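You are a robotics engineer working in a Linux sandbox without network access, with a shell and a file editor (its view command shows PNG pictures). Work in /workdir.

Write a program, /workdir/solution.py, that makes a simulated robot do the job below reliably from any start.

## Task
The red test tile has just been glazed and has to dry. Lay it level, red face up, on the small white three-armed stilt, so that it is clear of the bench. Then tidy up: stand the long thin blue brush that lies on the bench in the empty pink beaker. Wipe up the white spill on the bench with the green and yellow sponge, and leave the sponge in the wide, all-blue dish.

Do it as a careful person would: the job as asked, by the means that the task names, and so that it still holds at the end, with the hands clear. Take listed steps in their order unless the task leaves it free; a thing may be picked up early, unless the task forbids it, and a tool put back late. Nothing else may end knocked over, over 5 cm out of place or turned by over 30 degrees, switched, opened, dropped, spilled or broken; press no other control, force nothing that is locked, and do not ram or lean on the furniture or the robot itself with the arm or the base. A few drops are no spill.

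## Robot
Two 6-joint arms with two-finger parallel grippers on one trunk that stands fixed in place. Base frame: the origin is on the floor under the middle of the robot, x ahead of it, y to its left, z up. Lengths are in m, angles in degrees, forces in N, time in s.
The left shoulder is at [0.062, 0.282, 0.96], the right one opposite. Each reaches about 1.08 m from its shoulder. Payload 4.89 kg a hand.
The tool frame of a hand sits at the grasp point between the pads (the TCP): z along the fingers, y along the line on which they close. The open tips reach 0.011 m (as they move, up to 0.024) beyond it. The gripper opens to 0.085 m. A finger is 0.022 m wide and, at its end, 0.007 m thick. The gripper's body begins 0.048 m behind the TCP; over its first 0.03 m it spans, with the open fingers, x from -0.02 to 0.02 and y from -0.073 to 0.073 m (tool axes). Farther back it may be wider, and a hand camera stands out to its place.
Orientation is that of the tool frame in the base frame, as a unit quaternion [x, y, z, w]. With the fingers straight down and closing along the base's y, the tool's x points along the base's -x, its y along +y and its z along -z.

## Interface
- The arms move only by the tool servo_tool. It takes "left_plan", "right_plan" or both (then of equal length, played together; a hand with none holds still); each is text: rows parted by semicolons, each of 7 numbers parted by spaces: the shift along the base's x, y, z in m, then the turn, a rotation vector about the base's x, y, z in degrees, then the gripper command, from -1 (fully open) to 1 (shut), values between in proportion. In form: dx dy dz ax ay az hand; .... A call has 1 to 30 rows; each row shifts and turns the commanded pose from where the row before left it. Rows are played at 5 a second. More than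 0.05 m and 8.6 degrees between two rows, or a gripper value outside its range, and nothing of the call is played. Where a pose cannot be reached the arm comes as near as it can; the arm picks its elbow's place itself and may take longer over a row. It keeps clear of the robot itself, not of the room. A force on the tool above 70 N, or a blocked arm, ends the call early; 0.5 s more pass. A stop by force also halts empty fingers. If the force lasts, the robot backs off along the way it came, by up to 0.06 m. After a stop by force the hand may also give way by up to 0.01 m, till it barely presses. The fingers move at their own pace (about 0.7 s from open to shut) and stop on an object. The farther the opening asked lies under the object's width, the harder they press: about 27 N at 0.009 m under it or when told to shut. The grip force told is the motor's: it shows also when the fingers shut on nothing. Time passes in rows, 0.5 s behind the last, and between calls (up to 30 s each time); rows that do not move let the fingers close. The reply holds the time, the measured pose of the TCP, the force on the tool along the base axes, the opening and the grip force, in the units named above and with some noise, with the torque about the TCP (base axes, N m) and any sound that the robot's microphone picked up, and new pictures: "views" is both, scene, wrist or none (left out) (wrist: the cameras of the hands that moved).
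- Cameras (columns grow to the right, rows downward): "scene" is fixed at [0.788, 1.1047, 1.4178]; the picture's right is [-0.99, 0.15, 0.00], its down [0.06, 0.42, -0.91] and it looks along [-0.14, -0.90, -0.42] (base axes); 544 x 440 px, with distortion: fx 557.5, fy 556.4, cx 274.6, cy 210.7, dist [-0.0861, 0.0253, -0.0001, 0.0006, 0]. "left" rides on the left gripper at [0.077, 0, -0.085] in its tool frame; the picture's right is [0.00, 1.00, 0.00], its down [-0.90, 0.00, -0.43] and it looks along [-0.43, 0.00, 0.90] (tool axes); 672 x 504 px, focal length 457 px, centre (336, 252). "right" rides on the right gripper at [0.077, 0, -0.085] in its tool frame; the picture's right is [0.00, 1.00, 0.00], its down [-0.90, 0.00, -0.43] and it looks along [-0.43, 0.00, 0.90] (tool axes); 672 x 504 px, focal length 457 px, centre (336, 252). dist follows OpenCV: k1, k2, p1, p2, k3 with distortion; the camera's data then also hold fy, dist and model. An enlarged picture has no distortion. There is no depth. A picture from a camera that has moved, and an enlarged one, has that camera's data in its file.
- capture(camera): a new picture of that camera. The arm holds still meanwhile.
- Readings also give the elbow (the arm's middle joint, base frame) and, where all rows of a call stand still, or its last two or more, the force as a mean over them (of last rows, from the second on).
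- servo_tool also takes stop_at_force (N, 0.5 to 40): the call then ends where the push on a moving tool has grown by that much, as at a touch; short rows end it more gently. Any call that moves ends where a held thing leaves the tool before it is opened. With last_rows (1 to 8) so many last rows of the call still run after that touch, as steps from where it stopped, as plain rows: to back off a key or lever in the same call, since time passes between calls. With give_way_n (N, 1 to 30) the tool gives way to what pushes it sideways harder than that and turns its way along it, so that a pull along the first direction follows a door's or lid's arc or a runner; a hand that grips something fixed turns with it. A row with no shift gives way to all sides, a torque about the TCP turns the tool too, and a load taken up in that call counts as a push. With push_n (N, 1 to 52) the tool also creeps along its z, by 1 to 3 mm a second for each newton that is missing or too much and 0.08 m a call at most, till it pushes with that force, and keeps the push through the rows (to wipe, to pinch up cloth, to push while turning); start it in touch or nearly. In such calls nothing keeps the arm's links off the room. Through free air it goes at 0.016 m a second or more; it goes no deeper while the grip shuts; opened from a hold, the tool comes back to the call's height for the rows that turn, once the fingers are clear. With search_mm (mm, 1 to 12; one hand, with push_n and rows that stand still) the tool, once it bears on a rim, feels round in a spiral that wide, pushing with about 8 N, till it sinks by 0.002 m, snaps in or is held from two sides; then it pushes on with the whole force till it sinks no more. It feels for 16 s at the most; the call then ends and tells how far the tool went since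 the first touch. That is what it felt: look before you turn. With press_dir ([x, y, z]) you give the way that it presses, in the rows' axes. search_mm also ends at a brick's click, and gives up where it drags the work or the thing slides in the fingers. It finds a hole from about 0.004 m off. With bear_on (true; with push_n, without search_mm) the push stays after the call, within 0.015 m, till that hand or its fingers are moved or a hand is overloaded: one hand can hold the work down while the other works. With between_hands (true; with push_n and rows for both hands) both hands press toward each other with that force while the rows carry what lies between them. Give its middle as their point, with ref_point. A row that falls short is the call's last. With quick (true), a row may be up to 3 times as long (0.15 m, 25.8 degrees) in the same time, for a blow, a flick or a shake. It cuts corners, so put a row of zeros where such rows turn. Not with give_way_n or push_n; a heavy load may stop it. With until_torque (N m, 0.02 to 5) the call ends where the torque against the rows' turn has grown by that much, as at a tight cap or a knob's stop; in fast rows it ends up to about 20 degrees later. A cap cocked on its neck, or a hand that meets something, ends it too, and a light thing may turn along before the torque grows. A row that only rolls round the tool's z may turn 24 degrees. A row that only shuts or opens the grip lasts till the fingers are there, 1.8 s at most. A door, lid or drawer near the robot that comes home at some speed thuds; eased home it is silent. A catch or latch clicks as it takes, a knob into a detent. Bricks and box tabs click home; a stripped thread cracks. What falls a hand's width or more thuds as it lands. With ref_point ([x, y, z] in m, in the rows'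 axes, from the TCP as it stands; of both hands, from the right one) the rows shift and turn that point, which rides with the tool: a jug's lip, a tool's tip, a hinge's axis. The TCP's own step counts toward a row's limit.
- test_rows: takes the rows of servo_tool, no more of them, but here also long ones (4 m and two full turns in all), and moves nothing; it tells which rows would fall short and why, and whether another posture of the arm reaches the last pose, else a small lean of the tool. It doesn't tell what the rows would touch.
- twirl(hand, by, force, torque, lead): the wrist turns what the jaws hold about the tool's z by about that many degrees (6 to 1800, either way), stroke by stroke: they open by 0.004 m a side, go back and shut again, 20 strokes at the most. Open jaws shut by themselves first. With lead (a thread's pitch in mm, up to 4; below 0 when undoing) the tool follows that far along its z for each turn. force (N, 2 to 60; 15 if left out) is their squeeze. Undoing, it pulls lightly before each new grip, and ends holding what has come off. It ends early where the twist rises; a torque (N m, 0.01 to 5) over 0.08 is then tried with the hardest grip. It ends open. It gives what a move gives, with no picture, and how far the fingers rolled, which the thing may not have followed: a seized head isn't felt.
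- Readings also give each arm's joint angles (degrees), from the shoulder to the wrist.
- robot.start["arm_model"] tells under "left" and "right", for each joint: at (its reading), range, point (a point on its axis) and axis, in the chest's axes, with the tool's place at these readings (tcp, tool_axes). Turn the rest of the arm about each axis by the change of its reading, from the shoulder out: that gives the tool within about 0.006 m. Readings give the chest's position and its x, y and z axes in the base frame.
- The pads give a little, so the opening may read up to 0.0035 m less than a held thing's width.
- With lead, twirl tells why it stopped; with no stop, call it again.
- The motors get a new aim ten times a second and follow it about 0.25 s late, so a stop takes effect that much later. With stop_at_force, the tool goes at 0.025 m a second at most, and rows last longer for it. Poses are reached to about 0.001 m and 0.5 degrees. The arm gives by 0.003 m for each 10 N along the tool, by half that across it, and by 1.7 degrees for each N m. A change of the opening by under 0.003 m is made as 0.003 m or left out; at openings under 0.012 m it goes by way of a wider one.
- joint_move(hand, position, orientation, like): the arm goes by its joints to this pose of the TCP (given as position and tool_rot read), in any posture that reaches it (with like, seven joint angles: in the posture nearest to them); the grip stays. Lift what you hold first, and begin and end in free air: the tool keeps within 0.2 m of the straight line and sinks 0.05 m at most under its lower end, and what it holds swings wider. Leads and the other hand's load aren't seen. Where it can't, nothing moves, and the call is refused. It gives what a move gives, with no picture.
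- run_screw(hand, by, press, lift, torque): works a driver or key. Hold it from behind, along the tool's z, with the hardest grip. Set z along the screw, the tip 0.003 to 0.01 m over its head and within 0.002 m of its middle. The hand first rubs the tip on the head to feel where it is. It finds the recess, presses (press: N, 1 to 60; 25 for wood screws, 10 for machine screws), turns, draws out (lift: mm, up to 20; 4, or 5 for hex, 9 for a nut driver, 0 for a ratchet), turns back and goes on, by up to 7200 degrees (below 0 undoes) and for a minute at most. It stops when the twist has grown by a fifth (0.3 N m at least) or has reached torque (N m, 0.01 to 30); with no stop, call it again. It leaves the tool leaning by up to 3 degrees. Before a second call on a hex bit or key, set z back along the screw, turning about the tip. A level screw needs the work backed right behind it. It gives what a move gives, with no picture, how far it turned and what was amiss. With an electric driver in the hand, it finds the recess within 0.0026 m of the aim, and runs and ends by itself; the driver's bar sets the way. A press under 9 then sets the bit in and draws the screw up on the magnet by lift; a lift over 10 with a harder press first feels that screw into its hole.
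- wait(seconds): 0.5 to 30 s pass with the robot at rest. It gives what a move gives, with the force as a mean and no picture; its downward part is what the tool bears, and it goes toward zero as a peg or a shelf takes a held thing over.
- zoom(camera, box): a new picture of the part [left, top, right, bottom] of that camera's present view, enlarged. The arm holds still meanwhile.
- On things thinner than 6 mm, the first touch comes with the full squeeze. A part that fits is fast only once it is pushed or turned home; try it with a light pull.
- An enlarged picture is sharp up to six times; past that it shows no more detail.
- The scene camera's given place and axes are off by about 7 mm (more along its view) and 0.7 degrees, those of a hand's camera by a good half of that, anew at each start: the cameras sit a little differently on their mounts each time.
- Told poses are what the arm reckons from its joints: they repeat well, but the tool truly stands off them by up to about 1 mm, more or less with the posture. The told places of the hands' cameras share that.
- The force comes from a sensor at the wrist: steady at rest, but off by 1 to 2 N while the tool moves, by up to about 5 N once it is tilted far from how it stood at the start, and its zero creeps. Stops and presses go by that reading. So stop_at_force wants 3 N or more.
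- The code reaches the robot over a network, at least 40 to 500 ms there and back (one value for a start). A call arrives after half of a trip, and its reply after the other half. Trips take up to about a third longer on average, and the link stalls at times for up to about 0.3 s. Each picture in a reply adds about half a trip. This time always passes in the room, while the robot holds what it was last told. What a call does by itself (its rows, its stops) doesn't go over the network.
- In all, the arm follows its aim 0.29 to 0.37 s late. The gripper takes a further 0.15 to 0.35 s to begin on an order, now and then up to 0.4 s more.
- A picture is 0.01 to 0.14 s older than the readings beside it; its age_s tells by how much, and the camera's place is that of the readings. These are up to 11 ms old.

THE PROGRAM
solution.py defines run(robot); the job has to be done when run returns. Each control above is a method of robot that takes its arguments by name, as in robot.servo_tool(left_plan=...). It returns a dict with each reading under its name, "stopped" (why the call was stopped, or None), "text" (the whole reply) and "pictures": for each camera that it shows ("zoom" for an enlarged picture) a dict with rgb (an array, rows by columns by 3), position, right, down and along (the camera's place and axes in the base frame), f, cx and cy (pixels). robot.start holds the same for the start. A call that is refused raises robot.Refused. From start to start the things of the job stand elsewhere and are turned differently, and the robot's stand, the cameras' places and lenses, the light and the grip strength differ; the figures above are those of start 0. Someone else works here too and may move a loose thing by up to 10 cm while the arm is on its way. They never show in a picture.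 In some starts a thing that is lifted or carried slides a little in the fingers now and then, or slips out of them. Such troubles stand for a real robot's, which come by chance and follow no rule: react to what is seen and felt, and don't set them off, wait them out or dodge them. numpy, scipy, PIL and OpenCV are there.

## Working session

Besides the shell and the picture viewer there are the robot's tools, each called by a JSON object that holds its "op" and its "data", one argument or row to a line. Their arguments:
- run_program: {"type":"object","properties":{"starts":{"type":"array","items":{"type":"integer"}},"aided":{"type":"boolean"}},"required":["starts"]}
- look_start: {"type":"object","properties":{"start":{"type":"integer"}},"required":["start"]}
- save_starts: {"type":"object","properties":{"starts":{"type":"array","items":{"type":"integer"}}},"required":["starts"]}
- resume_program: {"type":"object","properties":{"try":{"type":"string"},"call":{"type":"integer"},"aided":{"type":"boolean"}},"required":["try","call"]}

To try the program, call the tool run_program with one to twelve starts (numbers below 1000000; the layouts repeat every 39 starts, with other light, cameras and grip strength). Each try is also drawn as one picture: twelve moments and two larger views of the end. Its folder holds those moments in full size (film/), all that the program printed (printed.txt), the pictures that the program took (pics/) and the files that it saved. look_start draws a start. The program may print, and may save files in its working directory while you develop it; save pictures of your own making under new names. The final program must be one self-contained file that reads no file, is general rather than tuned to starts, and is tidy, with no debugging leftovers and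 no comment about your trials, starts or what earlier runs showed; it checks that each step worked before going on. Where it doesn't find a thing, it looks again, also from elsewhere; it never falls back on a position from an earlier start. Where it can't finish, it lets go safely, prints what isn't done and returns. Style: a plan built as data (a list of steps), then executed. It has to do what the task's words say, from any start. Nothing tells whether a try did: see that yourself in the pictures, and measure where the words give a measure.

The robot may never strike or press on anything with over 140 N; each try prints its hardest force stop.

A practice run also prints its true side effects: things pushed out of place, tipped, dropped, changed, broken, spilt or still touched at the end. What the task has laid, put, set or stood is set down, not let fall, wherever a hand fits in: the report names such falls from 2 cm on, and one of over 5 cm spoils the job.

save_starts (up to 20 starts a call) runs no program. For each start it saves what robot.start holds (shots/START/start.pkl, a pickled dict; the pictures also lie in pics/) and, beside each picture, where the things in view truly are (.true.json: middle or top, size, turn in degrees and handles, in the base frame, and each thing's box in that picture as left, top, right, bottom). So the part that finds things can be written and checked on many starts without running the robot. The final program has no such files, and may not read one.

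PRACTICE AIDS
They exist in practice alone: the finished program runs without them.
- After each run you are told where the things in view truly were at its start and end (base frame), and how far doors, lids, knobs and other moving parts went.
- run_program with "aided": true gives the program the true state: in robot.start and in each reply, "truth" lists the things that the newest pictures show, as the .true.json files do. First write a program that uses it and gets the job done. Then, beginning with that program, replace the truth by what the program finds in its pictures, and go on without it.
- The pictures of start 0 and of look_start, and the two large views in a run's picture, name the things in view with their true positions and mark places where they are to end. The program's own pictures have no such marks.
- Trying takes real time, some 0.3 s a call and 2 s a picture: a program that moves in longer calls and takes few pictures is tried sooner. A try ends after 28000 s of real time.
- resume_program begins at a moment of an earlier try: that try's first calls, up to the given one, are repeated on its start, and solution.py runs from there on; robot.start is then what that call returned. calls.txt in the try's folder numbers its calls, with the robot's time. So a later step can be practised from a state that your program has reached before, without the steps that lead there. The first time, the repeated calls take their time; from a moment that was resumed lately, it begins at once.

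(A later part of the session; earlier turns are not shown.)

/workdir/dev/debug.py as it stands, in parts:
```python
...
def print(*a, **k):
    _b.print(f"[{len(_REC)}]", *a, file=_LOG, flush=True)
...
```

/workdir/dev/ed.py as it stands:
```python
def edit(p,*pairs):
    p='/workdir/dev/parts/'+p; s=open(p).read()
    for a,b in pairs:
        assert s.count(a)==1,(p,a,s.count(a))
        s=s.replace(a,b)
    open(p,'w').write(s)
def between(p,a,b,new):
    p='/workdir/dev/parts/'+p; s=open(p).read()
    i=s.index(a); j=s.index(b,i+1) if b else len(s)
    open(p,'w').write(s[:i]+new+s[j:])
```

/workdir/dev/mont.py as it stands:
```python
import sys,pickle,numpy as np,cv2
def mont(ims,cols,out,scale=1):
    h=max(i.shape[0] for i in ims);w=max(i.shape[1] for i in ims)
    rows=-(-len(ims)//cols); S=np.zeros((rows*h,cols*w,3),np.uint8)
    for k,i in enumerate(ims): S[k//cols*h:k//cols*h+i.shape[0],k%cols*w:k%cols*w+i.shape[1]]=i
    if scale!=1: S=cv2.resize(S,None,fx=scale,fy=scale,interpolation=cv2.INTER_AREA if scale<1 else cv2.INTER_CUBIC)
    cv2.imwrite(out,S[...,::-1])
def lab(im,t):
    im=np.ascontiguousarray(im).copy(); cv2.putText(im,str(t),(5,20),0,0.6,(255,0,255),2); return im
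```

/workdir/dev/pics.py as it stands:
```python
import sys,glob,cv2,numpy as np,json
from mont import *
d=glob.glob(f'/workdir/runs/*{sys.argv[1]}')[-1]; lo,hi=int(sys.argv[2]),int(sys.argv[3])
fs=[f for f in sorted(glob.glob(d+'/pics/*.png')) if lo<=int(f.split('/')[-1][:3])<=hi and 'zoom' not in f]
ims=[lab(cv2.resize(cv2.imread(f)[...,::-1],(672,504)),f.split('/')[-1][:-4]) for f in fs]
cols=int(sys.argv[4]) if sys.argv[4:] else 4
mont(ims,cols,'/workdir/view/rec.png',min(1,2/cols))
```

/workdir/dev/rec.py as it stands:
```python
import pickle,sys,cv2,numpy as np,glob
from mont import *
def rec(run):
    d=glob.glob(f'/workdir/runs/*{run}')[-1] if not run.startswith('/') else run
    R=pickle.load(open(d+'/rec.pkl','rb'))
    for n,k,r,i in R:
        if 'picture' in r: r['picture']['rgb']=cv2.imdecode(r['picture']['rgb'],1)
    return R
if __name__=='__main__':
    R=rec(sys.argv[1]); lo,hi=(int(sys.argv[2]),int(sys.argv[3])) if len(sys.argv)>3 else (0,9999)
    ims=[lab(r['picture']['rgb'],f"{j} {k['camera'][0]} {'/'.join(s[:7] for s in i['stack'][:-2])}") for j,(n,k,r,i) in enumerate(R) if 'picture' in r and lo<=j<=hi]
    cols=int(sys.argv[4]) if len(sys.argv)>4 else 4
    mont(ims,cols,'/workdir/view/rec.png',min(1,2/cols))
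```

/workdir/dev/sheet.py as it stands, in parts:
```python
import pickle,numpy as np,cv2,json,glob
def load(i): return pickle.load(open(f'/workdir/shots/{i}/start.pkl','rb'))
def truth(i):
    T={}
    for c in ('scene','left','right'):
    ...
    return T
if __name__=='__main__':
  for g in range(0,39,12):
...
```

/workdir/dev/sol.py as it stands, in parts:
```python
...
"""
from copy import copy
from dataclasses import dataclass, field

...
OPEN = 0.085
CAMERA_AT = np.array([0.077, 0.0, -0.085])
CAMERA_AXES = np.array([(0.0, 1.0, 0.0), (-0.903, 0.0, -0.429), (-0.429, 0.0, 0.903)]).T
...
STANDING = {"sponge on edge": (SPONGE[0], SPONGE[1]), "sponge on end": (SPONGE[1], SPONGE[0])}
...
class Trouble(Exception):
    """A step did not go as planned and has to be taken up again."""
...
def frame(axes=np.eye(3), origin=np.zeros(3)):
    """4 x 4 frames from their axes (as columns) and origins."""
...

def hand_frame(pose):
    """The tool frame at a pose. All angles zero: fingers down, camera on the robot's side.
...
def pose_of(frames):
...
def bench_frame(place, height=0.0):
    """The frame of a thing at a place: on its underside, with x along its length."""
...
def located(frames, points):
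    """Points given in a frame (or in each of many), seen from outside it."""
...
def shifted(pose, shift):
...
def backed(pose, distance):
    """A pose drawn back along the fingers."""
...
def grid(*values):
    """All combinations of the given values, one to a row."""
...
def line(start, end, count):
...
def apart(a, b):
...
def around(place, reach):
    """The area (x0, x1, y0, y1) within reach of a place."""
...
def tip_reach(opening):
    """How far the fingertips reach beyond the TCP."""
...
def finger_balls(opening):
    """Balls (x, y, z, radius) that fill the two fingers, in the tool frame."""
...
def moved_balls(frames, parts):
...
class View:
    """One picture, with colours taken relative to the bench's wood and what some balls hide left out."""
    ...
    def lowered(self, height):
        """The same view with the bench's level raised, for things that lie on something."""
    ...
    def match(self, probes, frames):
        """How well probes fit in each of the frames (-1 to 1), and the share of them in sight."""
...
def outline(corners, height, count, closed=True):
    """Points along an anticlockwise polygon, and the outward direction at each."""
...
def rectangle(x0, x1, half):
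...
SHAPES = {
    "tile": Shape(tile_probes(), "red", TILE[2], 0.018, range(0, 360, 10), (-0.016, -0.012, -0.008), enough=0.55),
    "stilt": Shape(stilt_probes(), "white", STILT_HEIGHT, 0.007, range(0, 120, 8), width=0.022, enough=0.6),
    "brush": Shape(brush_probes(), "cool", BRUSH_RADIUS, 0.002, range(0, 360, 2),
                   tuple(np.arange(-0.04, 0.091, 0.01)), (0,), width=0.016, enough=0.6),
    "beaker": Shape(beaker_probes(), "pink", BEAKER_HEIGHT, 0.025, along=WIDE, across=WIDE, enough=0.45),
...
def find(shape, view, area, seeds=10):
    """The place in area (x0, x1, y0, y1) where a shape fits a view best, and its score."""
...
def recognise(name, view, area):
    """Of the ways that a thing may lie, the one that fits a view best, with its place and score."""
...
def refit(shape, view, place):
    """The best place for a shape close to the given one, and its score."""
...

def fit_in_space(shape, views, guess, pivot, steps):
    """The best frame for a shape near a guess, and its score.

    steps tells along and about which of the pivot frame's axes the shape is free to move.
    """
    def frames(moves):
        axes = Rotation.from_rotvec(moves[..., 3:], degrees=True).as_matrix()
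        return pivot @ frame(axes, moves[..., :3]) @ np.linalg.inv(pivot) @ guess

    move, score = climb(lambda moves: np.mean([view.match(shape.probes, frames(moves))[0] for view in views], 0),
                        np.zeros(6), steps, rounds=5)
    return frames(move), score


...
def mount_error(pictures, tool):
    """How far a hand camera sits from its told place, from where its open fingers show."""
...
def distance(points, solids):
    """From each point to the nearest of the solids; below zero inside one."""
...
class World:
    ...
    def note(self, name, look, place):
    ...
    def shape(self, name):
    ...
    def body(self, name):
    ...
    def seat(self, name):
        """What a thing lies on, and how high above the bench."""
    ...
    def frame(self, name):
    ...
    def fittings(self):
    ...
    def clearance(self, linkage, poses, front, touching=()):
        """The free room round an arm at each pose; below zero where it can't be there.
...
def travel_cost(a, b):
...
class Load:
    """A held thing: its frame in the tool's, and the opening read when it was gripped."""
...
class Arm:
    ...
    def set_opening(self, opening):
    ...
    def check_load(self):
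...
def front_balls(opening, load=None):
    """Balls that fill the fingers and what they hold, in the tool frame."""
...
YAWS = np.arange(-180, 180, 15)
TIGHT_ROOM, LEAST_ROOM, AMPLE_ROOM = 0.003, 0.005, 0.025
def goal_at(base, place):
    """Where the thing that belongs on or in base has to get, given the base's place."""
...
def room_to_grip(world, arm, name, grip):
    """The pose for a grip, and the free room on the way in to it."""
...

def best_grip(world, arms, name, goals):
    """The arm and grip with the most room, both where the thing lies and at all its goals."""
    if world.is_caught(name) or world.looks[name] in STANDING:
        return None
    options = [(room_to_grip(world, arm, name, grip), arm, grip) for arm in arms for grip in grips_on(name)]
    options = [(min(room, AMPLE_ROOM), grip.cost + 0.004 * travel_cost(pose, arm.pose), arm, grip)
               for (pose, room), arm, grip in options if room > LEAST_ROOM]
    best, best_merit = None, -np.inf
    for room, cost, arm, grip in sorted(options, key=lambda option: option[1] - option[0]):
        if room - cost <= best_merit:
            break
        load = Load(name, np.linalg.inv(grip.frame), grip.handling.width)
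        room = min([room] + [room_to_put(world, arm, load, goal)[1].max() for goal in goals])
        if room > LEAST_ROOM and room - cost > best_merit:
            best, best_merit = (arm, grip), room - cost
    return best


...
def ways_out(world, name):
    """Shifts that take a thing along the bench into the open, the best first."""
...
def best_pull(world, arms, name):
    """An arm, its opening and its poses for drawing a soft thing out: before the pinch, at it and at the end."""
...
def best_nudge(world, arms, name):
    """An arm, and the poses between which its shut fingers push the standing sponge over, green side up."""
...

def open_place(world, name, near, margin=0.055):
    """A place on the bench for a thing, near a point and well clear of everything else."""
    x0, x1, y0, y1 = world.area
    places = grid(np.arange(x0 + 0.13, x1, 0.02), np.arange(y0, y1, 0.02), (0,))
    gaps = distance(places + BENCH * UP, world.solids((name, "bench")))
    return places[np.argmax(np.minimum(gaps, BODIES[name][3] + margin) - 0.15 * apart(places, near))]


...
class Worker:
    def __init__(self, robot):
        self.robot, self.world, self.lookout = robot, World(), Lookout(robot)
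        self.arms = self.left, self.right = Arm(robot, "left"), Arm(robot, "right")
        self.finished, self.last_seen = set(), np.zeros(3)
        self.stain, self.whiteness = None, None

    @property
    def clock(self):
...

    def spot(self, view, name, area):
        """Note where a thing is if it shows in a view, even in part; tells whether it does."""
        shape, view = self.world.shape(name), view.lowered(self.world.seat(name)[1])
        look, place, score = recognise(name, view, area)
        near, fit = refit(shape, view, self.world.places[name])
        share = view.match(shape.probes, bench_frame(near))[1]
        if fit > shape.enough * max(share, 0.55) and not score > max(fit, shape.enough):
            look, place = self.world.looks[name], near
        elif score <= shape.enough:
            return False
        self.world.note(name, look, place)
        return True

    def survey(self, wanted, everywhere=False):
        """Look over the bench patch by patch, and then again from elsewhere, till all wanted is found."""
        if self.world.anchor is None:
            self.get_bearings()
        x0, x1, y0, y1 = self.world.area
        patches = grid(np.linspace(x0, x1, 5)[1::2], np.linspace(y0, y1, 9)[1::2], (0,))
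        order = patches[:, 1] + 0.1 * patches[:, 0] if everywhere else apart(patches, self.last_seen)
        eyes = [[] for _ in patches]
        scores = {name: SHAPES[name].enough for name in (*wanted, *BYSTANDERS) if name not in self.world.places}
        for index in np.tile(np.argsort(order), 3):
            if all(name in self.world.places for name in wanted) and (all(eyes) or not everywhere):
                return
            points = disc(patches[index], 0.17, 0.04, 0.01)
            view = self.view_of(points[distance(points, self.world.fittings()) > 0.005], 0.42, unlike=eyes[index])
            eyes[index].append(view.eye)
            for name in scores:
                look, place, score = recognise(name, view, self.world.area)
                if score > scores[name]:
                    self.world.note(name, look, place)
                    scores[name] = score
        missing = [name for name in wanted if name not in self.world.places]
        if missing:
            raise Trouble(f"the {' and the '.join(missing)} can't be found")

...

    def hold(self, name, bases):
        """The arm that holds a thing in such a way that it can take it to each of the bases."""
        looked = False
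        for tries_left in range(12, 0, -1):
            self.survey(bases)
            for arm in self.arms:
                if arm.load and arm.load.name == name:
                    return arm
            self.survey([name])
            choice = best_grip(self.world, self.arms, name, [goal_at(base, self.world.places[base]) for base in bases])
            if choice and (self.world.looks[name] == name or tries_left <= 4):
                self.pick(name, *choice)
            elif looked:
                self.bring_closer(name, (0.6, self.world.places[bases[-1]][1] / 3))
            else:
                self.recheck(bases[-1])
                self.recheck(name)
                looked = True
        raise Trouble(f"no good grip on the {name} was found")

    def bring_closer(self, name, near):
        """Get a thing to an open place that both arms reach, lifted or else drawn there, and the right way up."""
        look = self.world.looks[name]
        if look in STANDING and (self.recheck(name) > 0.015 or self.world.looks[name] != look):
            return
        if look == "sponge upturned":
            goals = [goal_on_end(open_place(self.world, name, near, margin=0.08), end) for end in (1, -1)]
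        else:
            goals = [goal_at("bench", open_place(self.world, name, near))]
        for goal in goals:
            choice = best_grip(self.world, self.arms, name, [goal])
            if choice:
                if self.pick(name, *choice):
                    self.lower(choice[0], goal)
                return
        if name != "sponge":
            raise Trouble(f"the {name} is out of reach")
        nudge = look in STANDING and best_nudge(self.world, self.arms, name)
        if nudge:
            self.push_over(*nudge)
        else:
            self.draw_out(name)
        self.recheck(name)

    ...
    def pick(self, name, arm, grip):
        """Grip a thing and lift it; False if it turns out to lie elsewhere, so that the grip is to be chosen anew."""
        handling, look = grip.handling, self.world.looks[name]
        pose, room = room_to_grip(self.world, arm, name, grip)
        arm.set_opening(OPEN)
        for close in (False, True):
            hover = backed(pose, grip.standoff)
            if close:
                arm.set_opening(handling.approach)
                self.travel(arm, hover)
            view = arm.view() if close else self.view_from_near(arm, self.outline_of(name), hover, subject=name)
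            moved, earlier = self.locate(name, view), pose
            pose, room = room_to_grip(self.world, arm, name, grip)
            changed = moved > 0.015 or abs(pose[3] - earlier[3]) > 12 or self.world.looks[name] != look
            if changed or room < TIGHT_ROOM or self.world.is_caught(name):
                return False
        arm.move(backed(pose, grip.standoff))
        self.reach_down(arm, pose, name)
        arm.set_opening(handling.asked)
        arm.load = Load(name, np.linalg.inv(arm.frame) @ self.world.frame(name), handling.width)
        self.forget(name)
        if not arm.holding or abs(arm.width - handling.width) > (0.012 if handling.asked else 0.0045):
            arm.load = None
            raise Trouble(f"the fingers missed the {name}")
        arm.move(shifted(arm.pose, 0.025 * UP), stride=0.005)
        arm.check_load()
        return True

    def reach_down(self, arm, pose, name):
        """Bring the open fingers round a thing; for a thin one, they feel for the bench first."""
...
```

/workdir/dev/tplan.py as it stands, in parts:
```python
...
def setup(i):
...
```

View /workdir/view/rec.png

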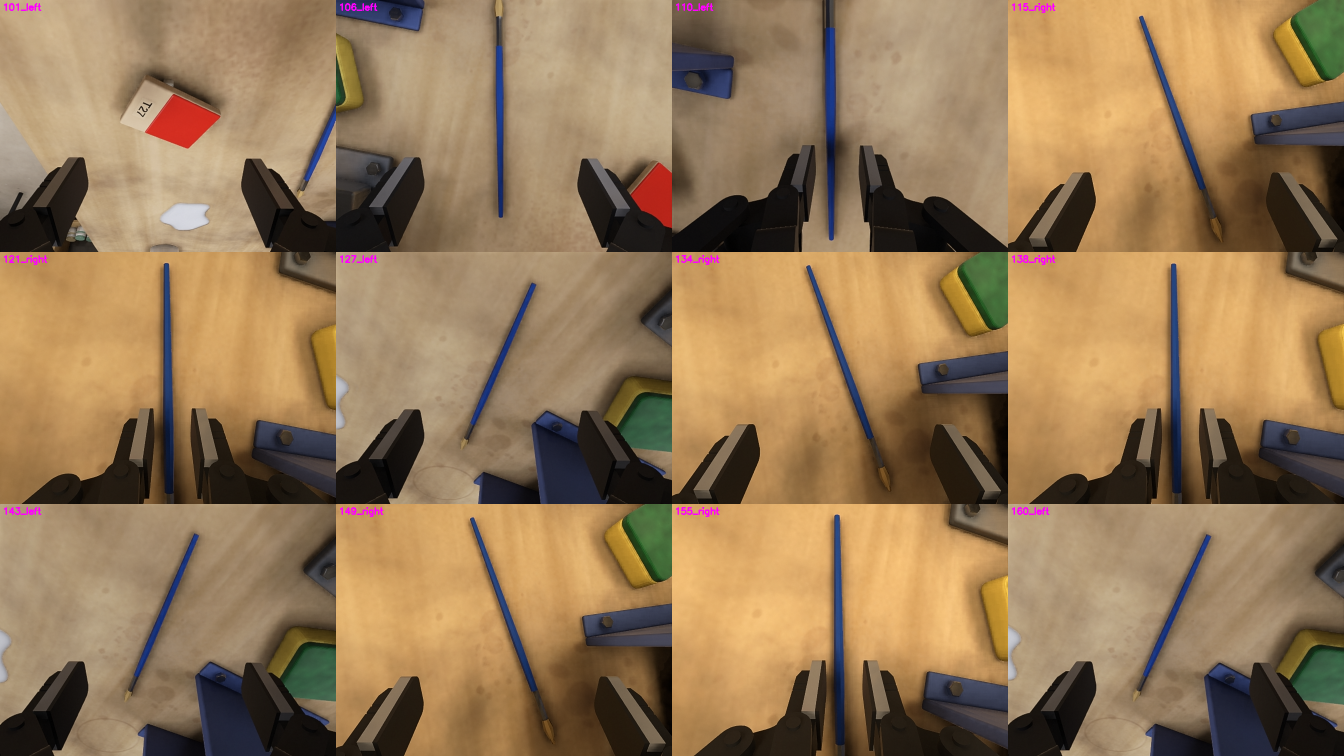

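```bash
cd /workdir/dev; cat > offl.py <<'E'
from sol import *
import glob,json
def pic(d,name):
    j=json.load(open(f'{d}/pics/{name}.json')); p={k:np.array(v) if isinstance(v,list) else v for k,v in j.items()}
    p['rgb']=cv2.imread(f'{d}/pics/{name}.png')[...,::-1].copy(); return p
def tool(p):
    A=np.column_stack([p[k] for k in('right','down','along')])@CAMERA_AXES.T
    A=Rotation.from_matrix(A).as_matrix(); return frame(A,p['position']-A@CAMERA_AT)
def errs(d):
    out={}
    for a in('left','right'):
        n=sorted(glob.glob(f'{d}/pics/*_{a}.png'))[1].split('/')[-1][:-4]; p=pic(d,n)
        out[a]=mount_error([pic(d,'000_'+a),p],tool(p))
    return out
def view(d,name,E,w=OPEN):
    p=pic(d,name); f=tool(p); return View(p,f[:3,:3]@E[name[4:]],moved_balls(f,front_balls(w)))
E
cat > /tmp/q.py <<'E'
from offl import *
from tplan import setup
d='/workdir/runs/036_start466'; E=errs(d); print(E)
w=setup(37); W=w.world; print(W.anchor,{k:v.round(3).tolist() for k,v in W.places.items()})
print('extruder',find(SHAPES['extruder'],view(d,'020_right',E),around(W.anchor,.3),seeds=4))
W.anchor=find(SHAPES['extruder'],view(d,'020_right',E),around(W.anchor,.3),seeds=4)[0]
W.places['tile']=W.places['stilt']; w.finished={'tile','stilt'}
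for n,o in (('106_left',OPEN),('110_left',.026),('115_right',OPEN),('121_right',.026),('127_left',OPEN),('134_right',OPEN),('138_right',.026),('143_left',OPEN)):
    v=view(d,n,E,o); before=W.places['brush']
    for other in ('sponge',):
        if apart(W.places[other],before)<.2: print('   ',other,w.spot(v,other,around(before,.22)),W.looks[other],W.places[other].round(3))
    r=recognise('brush',v,around(before,.22)); ok=w.spot(v,'brush',around(before,.22))
    c=best_grip(W,w.arms,'brush',[goal_at('beaker',W.places['beaker'])])
    print(n,ok,W.places['brush'].round(4),round(r[2],2),'moved',round(float(apart(before,W.places['brush'])),4),c and (c[0].name,room_to_grip(W,c[0],'brush',c[1])[0].round(2),round(room_to_grip(W,c[0],'brush',c[1])[1],4)),pose_of(tool(pic(d,n))).round(2))
E
PYTHONPATH=. python3 /tmp/q.py
```

```text
Traceback (most recent call last):
  File "/tmp/q.py", line 1, in <module>
    from offl import *
  File "/workdir/dev/offl.py", line 1, in <module>
    from sol import *
  File "/workdir/dev/sol.py", line 11, in <module>
    import cv2
ModuleNotFoundError: No module named 'cv2'
```

```bash
cd /workdir/dev; cp /tmp/q.py t466.py; python3 t466.py
```

```text
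{'left': array([-0.002   ,  0.00175 , -0.005125]), 'right': array([-0.001   , -0.002375,  0.00925 ])}
[ 0.94 -0.13  0.  ] {'tile': [0.765, 0.159, -23.0], 'stilt': [0.696, 0.06, 89.0], 'brush': [0.856, 0.001, -78.0], 'beaker': [0.669, 0.331, 33.0], 'sponge': [1.031, 0.015, -156.297], 'dish': [0.754, -0.456, -81.0], 'plaque': [0.664, 0.23, -80.0], 'pan': [0.694, -0.33, -90.0], 'spill': [0.73, -0.15, 0.0]}
extruder (array([ 0.93725, -0.12925,  0.     ]), 0.5713702539602915)
    sponge False sponge [ 1.03100e+00  1.50000e-02 -1.56297e+02]
106_left True [8.555e-01 1.500e-03 2.815e+02] 1.0 moved 0.0007 ('right', array([ 8.60e-01, -3.00e-02,  9.10e-01, -7.85e+01,  0.00e+00,  7.00e+00]), np.float64(0.0343)) [ 8.4000e-01  5.0000e-02  9.7000e-01  1.0062e+02 -2.4950e+01 -1.9000e-01]
    sponge False sponge [ 1.03100e+00  1.50000e-02 -1.56297e+02]
110_left True [ 8.729e-01 -5.420e-02  2.810e+02] 0.73 moved 0.0584 ('right', array([ 8.7e-01, -6.0e-02,  9.1e-01, -7.9e+01, -3.0e+01,  1.3e+01]), np.float64(0.0066)) [ 8.6000e-01 -3.0000e-02  9.3000e-01  1.0145e+02 -9.9000e+00 -1.5000e-01]
    sponge True sponge [ 1.03300e+00  1.60000e-02 -1.55547e+02]
115_right True [ 8.755e-01 -5.360e-02  2.810e+02] 0.95 moved 0.0026 ('right', array([  0.88,  -0.1 ,   0.91, -79.  ,  10.  ,  13.  ]), np.float64(0.0063)) [ 8.500e-01 -9.000e-02  9.700e-01 -9.864e+01 -2.985e+01  1.299e+01]
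    sponge False sponge [ 1.03300e+00  1.60000e-02 -1.55547e+02]
121_right True [ 8.6580e-01 -7.8000e-03  1.0225e+02] 0.78 moved 0.0468 ('left', array([ 8.600e-01,  3.000e-02,  9.100e-01, -7.775e+01,  1.000e+01,
        0.000e+00]), np.float64(0.0452)) [ 8.700e-01 -7.000e-02  9.300e-01 -7.907e+01 -3.004e+01  1.279e+01]
    sponge True sponge [ 1.02900e+00  1.00000e-02 -1.60047e+02]
127_left True [ 8.733e-01 -5.810e-02  2.810e+02] 1.0 moved 0.0508 ('right', array([ 8.7e-01, -6.0e-02,  9.1e-01, -7.9e+01, -3.0e+01,  1.3e+01]), np.float64(0.0063)) [ 8.600e-01 -1.000e-02  9.800e-01 -5.766e+01  9.870e+00 -1.900e-01]
    sponge True sponge [ 1.03200e+00  1.80000e-02 -1.56297e+02]
134_right True [ 8.756e-01 -5.400e-02  2.810e+02] 0.95 moved 0.0047 ('right', array([  0.88,  -0.1 ,   0.91, -79.  ,  10.  ,  13.  ]), np.float64(0.0062)) [ 8.400e-01 -9.000e-02  9.700e-01 -9.889e+01 -2.977e+01  1.324e+01]
    sponge False sponge [ 1.03200e+00  1.80000e-02 -1.56297e+02]
138_right True [ 8.658e-01 -6.900e-03  1.025e+02] 0.78 moved 0.0481 ('left', array([ 8.60e-01,  3.00e-02,  9.10e-01, -7.75e+01,  1.00e+01,  0.00e+00]), np.float64(0.045)) [ 8.700e-01 -7.000e-02  9.300e-01 -7.920e+01 -2.986e+01  1.295e+01]
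    sponge True sponge [ 1.03000e+00  1.10000e-02 -1.58297e+02]
143_left True [ 8.7350e-01 -5.8200e-02  2.8125e+02] 1.0 moved 0.0519 ('right', array([ 8.700e-01, -6.000e-02,  9.100e-01, -7.875e+01, -3.000e+01,
        1.300e+01]), np.float64(0.0059)) [ 8.600e-01 -1.000e-02  9.800e-01 -5.796e+01  9.940e+00  4.900e-01]
```

```bash
cd /workdir/dev; ls ../runs/036_start457/pics | grep png | grep -v zoom | tr '\n' ' ' | sed 's/.png//g'; python3 pics.py 036_start457 138 270 5
```

```text
000_left 000_right 000_scene 005_left 010_right 014_right 017_right 020_right 024_right 028_right 032_right 036_right 040_right 045_left 049_left 054_left 060_right 066_right 080_right 094_right 097_right 101_right 106_right 130_right 153_left 158_right 162_right 167_right 173_left 192_left 195_left 198_left 203_left 209_right 215_right 219_right 226_right 230_right 232_right 239_right 243_right 245_right 252_right 256_right 258_right 264_right 269_right 271_right 277_right 282_right 284_right 290_right 294_right 296_right 305_right 309_right 311_right 318_right 322_right 324_right 331_right 335_right 338_right 344_right 349_right 351_right 357_right 361_right 364_right 371_right 375_right 377_right 383_right 388_right 390_right 396_right 400_right 402_right 
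```

View /workdir/view/rec.png

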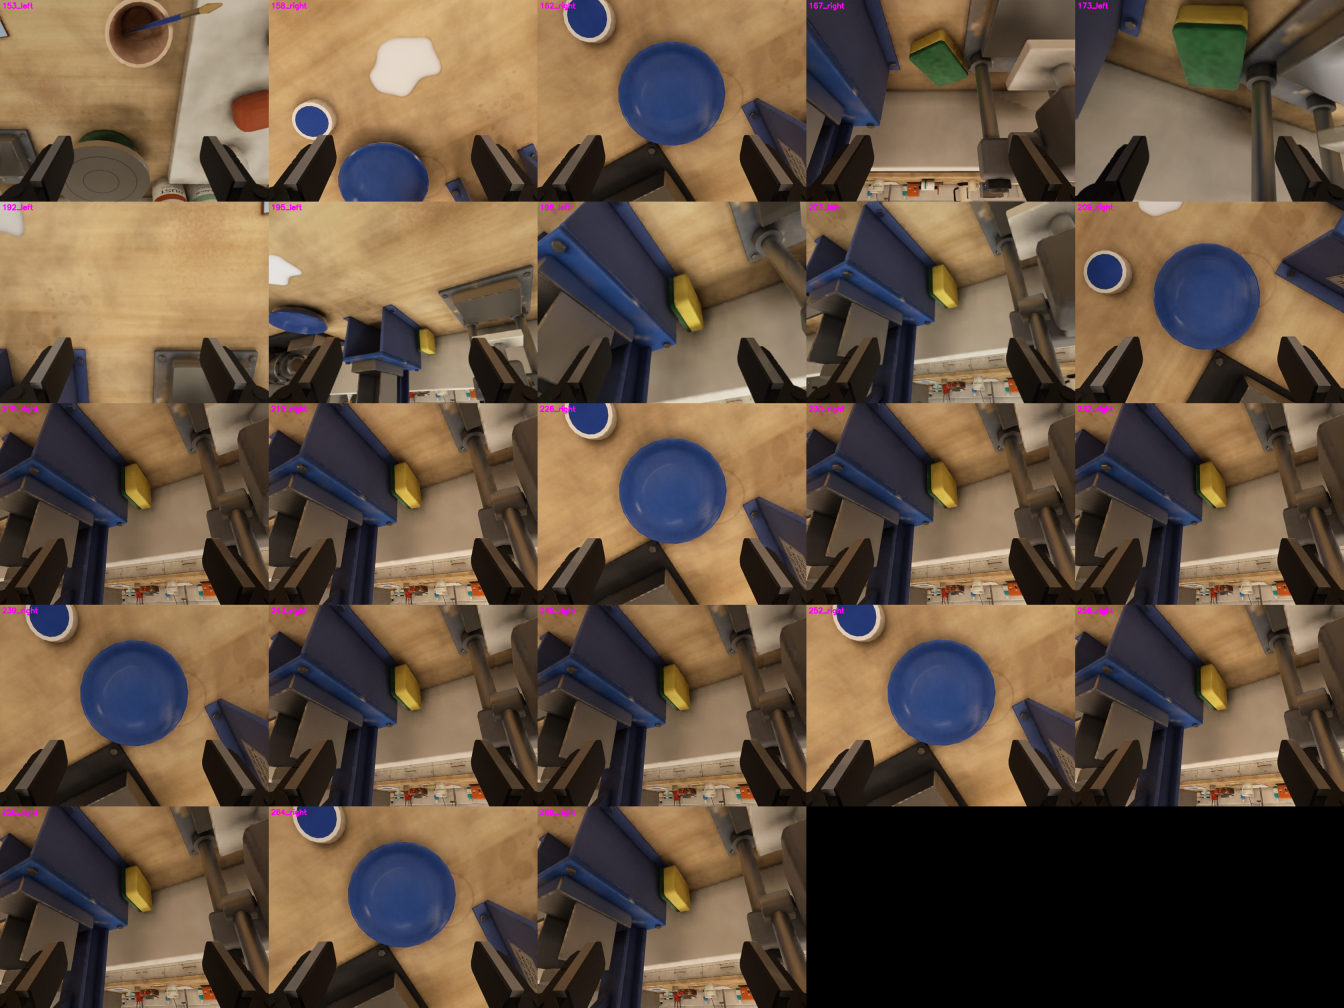

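```bash
cd /workdir/dev
cat > tspot.py <<'E'
from offl import *
from rec import rec
import pickle
rows=[]
def case(tag,name,v,place,seat=0):
    v=v.lowered(seat); shape=SHAPES[name]
    look,pl,score=recognise(name,v,around(place,.22))
    near,fit=refit(shape,v,place); share=v.match(shape.probes,bench_frame(near))[1]
    s2=v.match(SHAPES[look].probes,bench_frame(pl))[1] if pl is not None else 0
    d=float(apart(pl,near)) if pl is not None else 9
    dy=abs((pl[2]-near[2]+180)%360-180) if pl is not None else 0
    rows.append((tag,name,look,float(fit),float(share),float(score),float(s2),d,dy))
for d in sorted(glob.glob('/workdir/runs/031_*')+glob.glob('/workdir/runs/028_*')+glob.glob('/workdir/runs/035_*')):
    for j,(n,k,r,i) in enumerate(rec(d)):
        if 'picture' in r and 'err' in i and 'survey' not in i['stack'] and 'see_stain' not in i['stack'] and i['anchor'] is not None:
            f=i['frame']; L=i['load'] and Load(i['load'][0],i['load'][1],.04)
            v=View(r['picture'],f[:3,:3]@i['err'],moved_balls(f,front_balls(i['width'],L)))
            for name in ('tile','stilt','brush','beaker','sponge','dish'):
                p=i['places'].get(name)
                if p is None or (name=='brush' and apart(p,i['places'].get('beaker',(9,9)))<.01): continue
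                if name in('tile','stilt') and 'tile' in i['places'] and apart(i['places']['tile'],i['places'].get('stilt',(9,9)))<.04: continue
                if name in('sponge','dish') and 'sponge' in i['places'] and apart(i['places']['sponge'],i['places'].get('dish',(9,9)))<.04: continue
                if v.match(SHAPES[name].probes,bench_frame(p))[1]>.3 and apart(p,f[:2,3])<.15: case(f'{d[-12:]}:{j}',name,v,p)
d='/workdir/runs/036_start466'; E=errs(d)
case('466:110 moved','brush',view(d,'110_left',E,.026),np.array([.8555,.0015,281.5]))
case('466:121 not moved','brush',view(d,'121_right',E,.026),np.array([.8755,-.0536,281.]))
case('466:127 wrong prior','brush',view(d,'127_left',E),np.array([.8658,-.0078,102.25]))
pickle.dump(rows,open('/tmp/spot.pkl','wb')); print(len(rows))
for t,name,look,fit,share,score,s2,d,dy in rows:
    e=SHAPES[name].enough
    if fit>e*max(share,.55) and score>max(fit,e) and (d>.008 or look!=name or (name=='brush' and dy>10)): print(t,look,'near %.2f/%.2f other %.2f/%.2f d %.3f dy %.0f'%(fit,share,score,s2,d,dy))
E
timeout 570 python3 tspot.py
```

```text
591
028_start334:99 brush near 0.56/0.57 other 0.64/0.79 d 0.047 dy 180
028_start334:104 brush near 0.83/1.00 other 1.00/1.00 d 0.047 dy 179
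028_start342:73 sponge on end near 0.61/0.73 other 0.61/1.00 d 0.068 dy 180
031_start396:81 brush near 0.82/1.00 other 1.00/1.00 d 0.009 dy 0
031_start403:48 brush near 0.70/0.91 other 0.73/0.88 d 0.018 dy 179
031_start424:107 brush near 0.77/1.00 other 0.98/0.99 d 0.024 dy 180
031_start426:60 brush near 0.59/0.62 other 0.60/0.74 d 0.015 dy 2
035_start444:74 sponge on end near 0.34/0.43 other 0.51/0.76 d 0.078 dy 179
466:110 moved brush near 0.44/0.54 other 0.73/0.73 d 0.056 dy 4
466:121 not moved brush near 0.76/0.80 other 0.78/0.82 d 0.046 dy 180
466:127 wrong prior brush near 0.83/1.00 other 1.00/1.00 d 0.043 dy 179
```

```bash
cd /workdir/dev; cat > /tmp/e.py <<'E'
import sys; sys.path.insert(0,'/workdir/dev')
from ed import *
between('60_worker.py','''    def spot(self''','''    def survey''','''    def spot(self, view, name, area):
        """Note where a thing is if it shows in a view, even in part; tells whether it does.

        A fit at the known place is given up only for a clearly better one elsewhere.
        """
        shape, view = self.world.shape(name), view.lowered(self.world.seat(name)[1])
        near, _ = refit(shape, view, self.world.places[name])
        fit = fit_in_sight(shape, view, near)
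        look, place, score = recognise(name, view, area)
        if score > shape.enough:
            lead = fit_in_sight(SHAPES[look], view, place) - fit
            if fit <= shape.enough or lead > min(8 * apart(place, near), 0.08):
                self.world.note(name, look, place)
                return True
        if fit > shape.enough:
            self.world.note(name, self.world.looks[name], near)
        return fit > shape.enough

''')
edit('20_vision.py',('''def fit_in_space(''','''def fit_in_sight(shape, view, place):
    """How well that part of a shape fits which is in sight; a small part counts for less."""
    score, share = view.match(shape.probes, bench_frame(place))
    return score / max(share, 0.55)


def fit_in_space('''))
edit('50_choose.py',('''def best_grip(world, arms, name, goals):
    """The arm and grip with the most room, both where the thing lies and at all its goals."""
''','''def best_grip(world, arms, name, goals, chance=0.0):
    """The arm and grip with the most room, give or take chance, both where the thing lies and at all its goals."""
'''),('''    options = [(min(room, AMPLE_ROOM), grip.cost + 0.004 * travel_cost(pose, arm.pose), arm, grip)
               for (pose, room), arm, grip in options if room > LEAST_ROOM]
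''','''    options = [(min(room, AMPLE_ROOM),
                grip.cost + 0.004 * travel_cost(pose, arm.pose) + chance * world.random.random(), arm, grip)
               for (pose, room), arm, grip in options if room > LEAST_ROOM]
'''))
edit('60_worker.py',('''        self.stain, self.whiteness = None, None
''','''        self.stain, self.whiteness = None, None
        self.reaches = Counter()
'''),('''    def hold(self, name, bases):
''','''    def choose_grip(self, name, goals):
        """An arm and a grip; the more often a hand has reached for the thing, the more the choice varies."""
        return best_grip(self.world, self.arms, name, goals, chance=0.01 * max(self.reaches[name] - 3, 0))

    def hold(self, name, bases):
'''),("choice = best_grip(self.world, self.arms, name, [goal_at(base, self.world.places[base]) for base in bases])","choice = self.choose_grip(name, [goal_at(base, self.world.places[base]) for base in bases])"),
("choice = best_grip(self.world, self.arms, name, [goal])","choice = self.choose_grip(name, [goal])"),
('''        pose, room = room_to_grip(self.world, arm, name, grip)
        arm.set_opening(OPEN)
''','''        pose, room = room_to_grip(self.world, arm, name, grip)
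        self.reaches[name] += 1
        arm.set_opening(OPEN)
'''),('''        arm.check_load()
        return True
''','''        arm.check_load()
        self.reaches[name] = 0
        return True
'''))
edit('00_head.py',("from copy import copy\n","from collections import Counter\nfrom copy import copy\n"))
E
python3 /tmp/e.py; cat parts/*.py > sol.py; python3 t466.py | grep -v "^    " | cut -c1-110 | tail -12
cat > t457.py <<'E'
from offl import *
from tplan import setup
d='/workdir/runs/036_start457'; E=errs(d)
w=setup(28); W=w.world
W.anchor=find(SHAPES['extruder'],view(d,'020_right',E),around(W.anchor,.3),seeds=4)[0]; print(W.anchor,E)
W.places['tile']=W.places['stilt']; W.note('brush','brush standing',W.places['beaker'])
for n in ('167_right','173_left','195_left','198_left','203_left','215_right','219_right'):
    ok=w.spot(view(d,n,E),'sponge',around(W.places['sponge'],.22)); print(n,ok,W.looks['sponge'],W.places['sponge'].round(4).tolist(),round(float(fit_in_sight(W.shape('sponge'),view(d,n,E),W.places['sponge'])),2))
E
python3 t457.py; sed -n 150,175p ../runs/036_start457/calls.txt | tr '\n' ';'
```

```text
{'left': array([-0.002   ,  0.00175 , -0.005125]), 'right': array([-0.001   , -0.002375,  0.00925 ])}
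[ 0.94 -0.13  0.  ] {'tile': [0.765, 0.159, -23.0], 'stilt': [0.696, 0.06, 89.0], 'brush': [0.856, 0.001, -78.
extruder (array([ 0.93725, -0.12925,  0.     ]), 0.5713702539602915)
106_left True [ 8.555e-01  1.200e-03 -7.825e+01] 1.0 moved 0.0006 ('right', array([ 8.600e-01, -3.000e-02,  9.
110_left True [ 8.725e-01 -5.390e-02  2.815e+02] 0.73 moved 0.0577 ('right', array([ 8.70e-01, -6.00e-02,  9.1
115_right True [ 8.756e-01 -5.370e-02  2.810e+02] 0.95 moved 0.0031 ('right', array([  0.88,  -0.1 ,   0.91, -
121_right True [ 8.758e-01 -5.250e-02  2.825e+02] 0.78 moved 0.0013 ('right', array([  0.88,  -0.1 ,   0.91, -
127_left True [ 8.7330e-01 -5.8000e-02  2.8075e+02] 1.0 moved 0.006 ('right', array([ 8.700e-01, -6.000e-02,  
134_right True [ 8.756e-01 -5.400e-02  2.810e+02] 0.95 moved 0.0046 ('right', array([  0.88,  -0.1 ,   0.91, -
138_right True [ 8.761e-01 -5.370e-02  2.825e+02] 0.78 moved 0.0006 None [ 8.700e-01 -7.000e-02  9.300e-01 -7.
143_left True [ 8.738e-01 -5.800e-02  2.810e+02] 1.0 moved 0.0048 ('right', array([ 8.7e-01, -6.0e-02,  9.1e-0
[ 0.69775 -0.18125  0.     ] {'left': array([ 0.001625, -0.001625,  0.000125]), 'right': array([-0.00375 , -0.000375,  0.00625 ])}
167_right True sponge [0.8558, -0.024, 30.0] 0.76
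173_left True sponge [0.852, -0.0225, 30.5] 0.78
195_left True sponge on end [0.7821, -0.0656, 157.0] 0.57
198_left True sponge on edge [0.9059, -0.1095, 173.75] 0.76
203_left True sponge on edge [0.9109, -0.114, 175.5] 0.67
215_right True sponge on edge [0.9128, -0.1167, 175.25] 0.71
219_right True sponge on edge [0.9136, -0.1165, 175.5] 0.69
150 314.8 s servo_tool;151 316.3 s servo_tool;152 318.4 s servo_tool;153 321.1 s servo_tool;154 323.8 s servo_tool;155 326.0 s servo_tool;156 327.4 s wait;157 327.8 s capture;158 331.3 s servo_tool;159 332.7 s wait;160 333.1 s capture;161 336.8 s servo_tool;162 338.2 s wait;163 338.7 s capture;164 341.2 s servo_tool;165 342.9 s servo_tool;166 344.3 s wait;167 344.7 s capture;168 349.9 s wait;169 351.3 s wait;170 355.5 s servo_tool;171 358.8 s servo_tool;172 360.3 s wait;173 360.7 s capture;174 362.4 s servo_tool;175 365.8 s servo_tool;
```

```bash
cd /workdir/dev; cat > thaul.py <<'E'
from sol import *
import pickle,glob,sys
for d in sys.argv[1:]:
    R=pickle.load(open(glob.glob('/workdir/runs/*'+d)[-1]+'/rec.pkl','rb')); print('==',d); n0=0
    for j,(n,k,r,i) in enumerate(R):
        s=i['stack']
        if n=='servo_tool' and 'draw_out' in s and ('tug' in s or 'haul' in s):
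            a='left' if 'left_plan' in k else 'right'
            p=pose_of(frame(Rotation.from_quat(r[a+'_tool_rot']).as_matrix(),r[a+'_position']))
            print(j,a[0],'tug' if 'tug' in s else 'haul',k[a+'_plan'].count(';')+1,*p[:3].round(3),*p[3:].round().astype(int),'F',*r[a+'_contact_force'],'w',r[a+'_grip_width'],r[a+'_finger_force'],(r['stopped'] or '')[11:50])
E
python3 thaul.py 028_start340 028_start379 031_start418; sed -n 174,192p ../runs/036_start457/calls.txt | tr '\n' ';'; ls ../runs/036_start457/film
```

```text
== 028_start340
142 l tug 3 0.822 -0.039 0.916 16 37 -12 F -2.1 3.7 5.3 w 0.0181 13.0 
143 l haul 3 0.822 -0.039 0.917 16 37 -12 F -1.9 4.3 6.1 w 0.0105 36.7 
144 l haul 2 0.822 -0.038 0.915 16 38 -12 F -1.9 4.5 8.6 w 0.0105 37.2 
145 l haul 30 0.703 -0.04 0.907 15 38 -12 F 2.7 1.1 2.3 w 0.0021 15.5 
146 l haul 30 0.586 -0.04 0.908 16 37 -12 F 3.1 1.1 2.3 w 0.0021 15.8 
147 l haul 11 0.542 -0.039 0.909 15 37 -12 F 2.8 0.9 1.9 w 0.0021 15.0 
148 l haul 28 0.564 -0.036 0.93 16 -20 0 F 0.7 -1.0 2.2 w 0.0021 15.5 
149 l haul 3 0.564 -0.035 0.931 16 -20 0 F -0.4 0.6 2.8 w 0.0199 0.0 
== 028_start379
160 l tug 3 0.827 -0.034 0.917 23 37 -18 F -5.8 3.8 6.2 w 0.0191 11.6 
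161 l haul 3 0.827 -0.033 0.917 23 38 -18 F -5.8 4.0 7.2 w 0.0121 27.5 
162 l haul 3 0.827 -0.033 0.915 23 38 -18 F -5.8 4.8 11.4 w 0.0121 27.2 
163 l haul 30 0.708 -0.046 0.906 23 37 -18 F -0.5 1.1 3.9 w 0.0023 16.8 
164 l haul 30 0.591 -0.055 0.909 23 37 -18 F -1.9 0.4 0.9 w 0.0023 17.0 
165 l haul 11 0.549 -0.058 0.908 23 37 -18 F -1.9 0.3 0.9 w 0.0023 17.4 
166 l haul 30 0.574 -0.056 0.933 23 -18 -1 F 0.9 -0.2 1.7 w 0.0023 16.8 
167 l haul 2 0.572 -0.055 0.934 23 -20 0 F 1.0 0.1 1.9 w 0.0023 17.0 
168 l haul 3 0.572 -0.055 0.933 23 -20 0 F 0.1 0.1 2.8 w 0.0199 0.1 
== 031_start418
130 l tug 3 0.82 -0.036 0.915 8 38 -6 F -3.6 3.1 8.2 w 0.0187 14.4 
131 l haul 3 0.82 -0.037 0.916 8 38 -6 F -3.4 4.0 9.8 w 0.0115 35.5 
132 l haul 1 0.82 -0.037 0.916 8 38 -6 F -3.3 4.2 9.7 w 0.0115 35.9 
133 l haul 30 0.703 -0.036 0.907 7 37 -6 F 1.3 -0.3 1.0 w 0.0 30.5 row 30 (left hand): the held thing left
134 l haul 30 0.584 -0.036 0.906 8 38 -6 F 0.4 0.4 -0.1 w 0.0 30.5 
135 l haul 11 0.54 -0.037 0.909 8 37 -6 F 0.3 0.2 -0.8 w 0.0 31.2 
136 l haul 30 0.566 -0.034 0.927 8 -30 0 F -1.0 0.3 0.0 w 0.0 30.7 
137 l haul 3 0.567 -0.035 0.927 8 -30 0 F -0.4 0.2 0.0 w 0.0199 0.1 
174 362.4 s servo_tool;175 365.8 s servo_tool;176 368.4 s servo_tool;177 369.8 s wait;178 370.2 s capture;179 372.3 s servo_tool;180 373.6 s servo_tool;181 375.0 s wait;182 375.4 s capture;183 380.1 s wait;184 381.7 s wait;185 384.1 s servo_tool;186 386.3 s servo_tool;187 387.7 s wait;188 388.1 s capture;189 391.3 s servo_tool;190 393.3 s servo_tool;191 394.8 s wait;192 395.2 s capture;00_0s.png
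01_24s.png
02_62s.png
03_94s.png
04_121s.png
05_173s.png
06_217s.png
07_308s.png
08_386s.png
09_479s.png
10_660s.png
11_697s.png
```

```bash
cd /workdir/runs/036_start457; grep capture calls.txt | awk '{print $1" "$2}' > /tmp/a; ls pics | grep png | grep -v "zoom\|^000" > /tmp/b; paste /tmp/a /tmp/b | sed -n 19,30p; sed -n 126,157p calls.txt | tr '\n' ';'
```

```text
79 156.1	101_right.png
83 163.2	106_right.png
104 195.3	130_right.png
124 237.8	153_left.png
128 244.9	158_right.png
132 250.3	162_right.png
136 257.2	167_right.png
141 273.8	173_left.png
157 327.8	192_left.png
160 333.1	195_left.png
163 338.7	198_left.png
167 344.7	203_left.png
126 243.0 s servo_tool;127 244.4 s wait;128 244.9 s capture;129 246.6 s servo_tool;130 248.4 s servo_tool;131 249.8 s wait;132 250.3 s capture;133 253.3 s servo_tool;134 255.2 s servo_tool;135 256.6 s wait;136 257.2 s capture;137 265.0 s servo_tool;138 269.0 s servo_tool;139 272.0 s servo_tool;140 273.4 s wait;141 273.8 s capture;142 279.2 s servo_tool;143 282.9 s servo_tool;144 287.3 s servo_tool;145 289.0 s servo_tool;146 290.5 s servo_tool;147 297.6 s servo_tool;148 300.8 s servo_tool;149 307.7 s servo_tool;150 314.8 s servo_tool;151 316.3 s servo_tool;152 318.4 s servo_tool;153 321.1 s servo_tool;154 323.8 s servo_tool;155 326.0 s servo_tool;156 327.4 s wait;157 327.8 s capture;
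```

```bash
cd /workdir/dev; cat > /tmp/e.py <<'E'
import sys; sys.path.insert(0,'/workdir/dev')
from ed import *
edit('50_choose.py',('''def open_place(''','''def best_rake(world, arms, name):
    """An arm, and the poses between which its shut fingertips, pressed on the sponge's top, draw it out."""
    half_length, top = world.body(name)[3], world.body(name)[-1]
    spots = located(world.frame(name), grid(half_length * np.array([0, -0.5, 0.5]), (0,), (top,)))
    attitudes = grid(YAWS, np.arange(-45, 46, 15), (0, -15, 15))
    tools = hand_frame(np.array([(*spot, *attitude) for spot in spots for attitude in attitudes]))
    tools = tools @ frame(origin=(0, 0, -tip_reach(0)))
    costs = 0.02 * (1 + tools[:, 2, 2]) + 0.2 * np.repeat(apart(spots, spots[0]), len(attitudes))
    for shift in ways_out(world, name)[:30:3]:
        options = []
        for arm in arms:
            poses = arm.linkage.poses(tools)
            ways = np.vstack([[backed(poses, 0.03)], line(poses, shifted(poses, shift), 12)])
            room = world.clearance(arm.linkage, ways, finger_balls(0), (name,)).min(0)
            options += [(min(room[i], 0.015) - costs[i], arm, poses[i]) for i in np.flatnonzero(room > LEAST_ROOM)]
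        if options:
            _, arm, pose = max(options, key=lambda option: option[0])
            return arm, pose, shifted(pose, shift)
    raise Trouble(f"the {name} is out of reach")


def open_place('''))
E
python3 /tmp/e.py; cat parts/*.py > sol.py; cat > trake.py <<'E'
from tplan import *
rng=np.random.default_rng(3)
def state(w):
    W=w.world; t=time.time()
    if W.looks['sponge'] in STANDING and best_nudge(W,w.arms,'sponge'): return 'nudge'
    try:
        if best_pull(W,w.arms,'sponge'): return 'pull'
    except Trouble: pass
    try: a,p,e=best_rake(W,w.arms,'sponge'); return f'rake {a.name[0]} {p[3:].round()} {(e-p)[:2].round(2)} {time.time()-t:.0f}s'
    except Trouble: return 'NONE %d'%len(ways_out(W,'sponge'))
w=setup(28); W=w.world; W.anchor=np.array([0.69775,-0.18125,0]); W.places['tile']=W.places['stilt']; W.note('brush','brush standing',W.places['beaker'])
W.note('sponge','sponge on edge',np.array([0.9136,-0.1165,175.5])); print(state(w))
for i in (28,27):
  w=setup(i); W=w.world; W.places['tile']=W.places['stilt']; W.note('brush','brush standing',W.places['beaker']); n=0
  while n<16:
    look=rng.choice(['sponge upturned','sponge on edge','sponge on end']); p=W.anchor+(rng.uniform(.05,.25),rng.uniform(.07,.19),rng.uniform(0,360))
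    W.note('sponge',look,p); b=W.body('sponge')
    rim=located(W.frame('sponge'),outline(rectangle(-b[3],b[3],b[4]),.012,30)[0])
    if distance(rim,W.fittings()).min()<0: continue
    n+=1; s=state(w)
    if s not in('pull','nudge'): print(i,look,(p-W.anchor).round(2).tolist(),s)
E
timeout 570 python3 trake.py
```

```text
NONE 1
28 sponge upturned [0.15, 0.12, 211.25] rake l [-30.  45.  15.] [-0.28  0.02] 3s
28 sponge on end [0.19, 0.11, 0.54] NONE 37
28 sponge on end [0.17, 0.13, 278.38] rake l [-30.  45.  15.] [-0.28  0.02] 3s
28 sponge on edge [0.19, 0.11, 32.71] NONE 27
28 sponge upturned [0.21, 0.12, 273.13] NONE 23
28 sponge on end [0.23, 0.08, 305.92] NONE 1
28 sponge on end [0.24, 0.16, 284.37] NONE 15
28 sponge on edge [0.19, 0.1, 196.19] NONE 31
28 sponge on edge [0.15, 0.14, 71.33] rake l [-180.  -45.   15.] [-0.24  0.  ] 5s
28 sponge on edge [0.2, 0.12, 7.06] NONE 32
27 sponge on end [0.24, 0.17, 267.84] NONE 3
27 sponge on end [0.21, 0.17, 91.35] NONE 3
27 sponge on edge [0.12, 0.1, 205.76] NONE 34
27 sponge on end [0.14, 0.12, 254.39] NONE 30
27 sponge on edge [0.18, 0.11, 71.0] NONE 21
27 sponge on end [0.23, 0.19, 51.71] NONE 1
27 sponge upturned [0.21, 0.13, 57.59] NONE 21
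27 sponge on end [0.16, 0.15, 315.52] NONE 25
27 sponge on end [0.19, 0.14, 202.49] NONE 30
27 sponge on edge [0.21, 0.13, 9.72] NONE 32
```

```bash
cd /workdir/dev; cat > trake2.py <<'E'
from tplan import *
rng=np.random.default_rng(3)
def touchable(w):
    world=w.world; name='sponge'
    half_length, top = world.body(name)[3], world.body(name)[-1]
    spots = located(world.frame(name), grid(half_length * np.array([0, -0.6, 0.6]), (0,), (top,)))
    attitudes = grid(YAWS, np.arange(-60, 61, 10), (0, -10, 10,-20,20))
    tools = hand_frame(np.array([(*spot, *attitude) for spot in spots for attitude in attitudes]))@ frame(origin=(0, 0, -tip_reach(0)))
    out=[]
    for arm in w.arms:
        poses=arm.linkage.poses(tools); r=world.clearance(arm.linkage,poses,finger_balls(0),(name,)); k=np.argmax(r); out.append((arm.name[0],round(float(r[k]),3),int((r>.005).sum()),poses[k,3:].round().tolist()))
    return out
w=setup(28); W=w.world; W.anchor=np.array([0.69775,-0.18125,0]); W.places['tile']=W.places['stilt']; W.note('brush','brush standing',W.places['beaker'])
W.note('sponge','sponge on edge',np.array([0.9136,-0.1165,175.5])); print(touchable(w))
W.note('sponge','sponge on edge',np.array([0.9,-0.104,175.5])); print(touchable(w))
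for i,L in ((28,[('on end',.19,.11,0),('on edge',.19,.11,33),('upturned',.21,.12,273),('on edge',.2,.12,7)]),(27,[('on edge',.12,.1,205),('on end',.14,.12,254),('on edge',.18,.11,71),('upturned',.21,.13,57)])):
  w=setup(i); W=w.world; W.places['tile']=W.places['stilt']; W.note('brush','brush standing',W.places['beaker'])
  for l,*p in L: W.note('sponge','sponge '+l,W.anchor+p); print(i,l,p,touchable(w))
E
timeout 570 python3 trake2.py
```

```text
[('l', -0.01, 0, [150.0, -20.0, 20.0]), ('r', -0.01, 0, [180.0, -50.0, 10.0])]
[('l', -0.005, 0, [-30.0, 50.0, -10.0]), ('r', -0.01, 0, [-45.0, 40.0, 20.0])]
28 on end [0.19, 0.11, 0] [('l', 0.012, 22, [135.0, -50.0, -20.0]), ('r', -0.001, 0, [15.0, 30.0, 0.0])]
28 on edge [0.19, 0.11, 33] [('l', 0.008, 3, [-45.0, 50.0, 10.0]), ('r', -0.01, 0, [15.0, 40.0, -20.0])]
28 upturned [0.21, 0.12, 273] [('l', -0.01, 0, [-45.0, 40.0, 0.0]), ('r', -0.01, 0, [-15.0, 10.0, -10.0])]
28 on edge [0.2, 0.12, 7] [('l', 0.009, 20, [-15.0, 50.0, -20.0]), ('r', -0.01, 0, [-15.0, 40.0, 20.0])]
27 on edge [0.12, 0.1, 205] [('l', 0.002, 0, [-180.0, -60.0, 20.0]), ('r', -0.011, 0, [15.0, 60.0, -20.0])]
27 on end [0.14, 0.12, 254] [('l', 0.015, 11, [-15.0, 60.0, 20.0]), ('r', -0.018, 0, [180.0, -60.0, 0.0])]
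27 on edge [0.18, 0.11, 71] [('l', -0.018, 0, [-180.0, -60.0, 0.0]), ('r', -0.018, 0, [180.0, -60.0, 0.0])]
27 upturned [0.21, 0.13, 57] [('l', -0.018, 0, [-180.0, -60.0, 0.0]), ('r', -0.018, 0, [180.0, -60.0, 0.0])]
```

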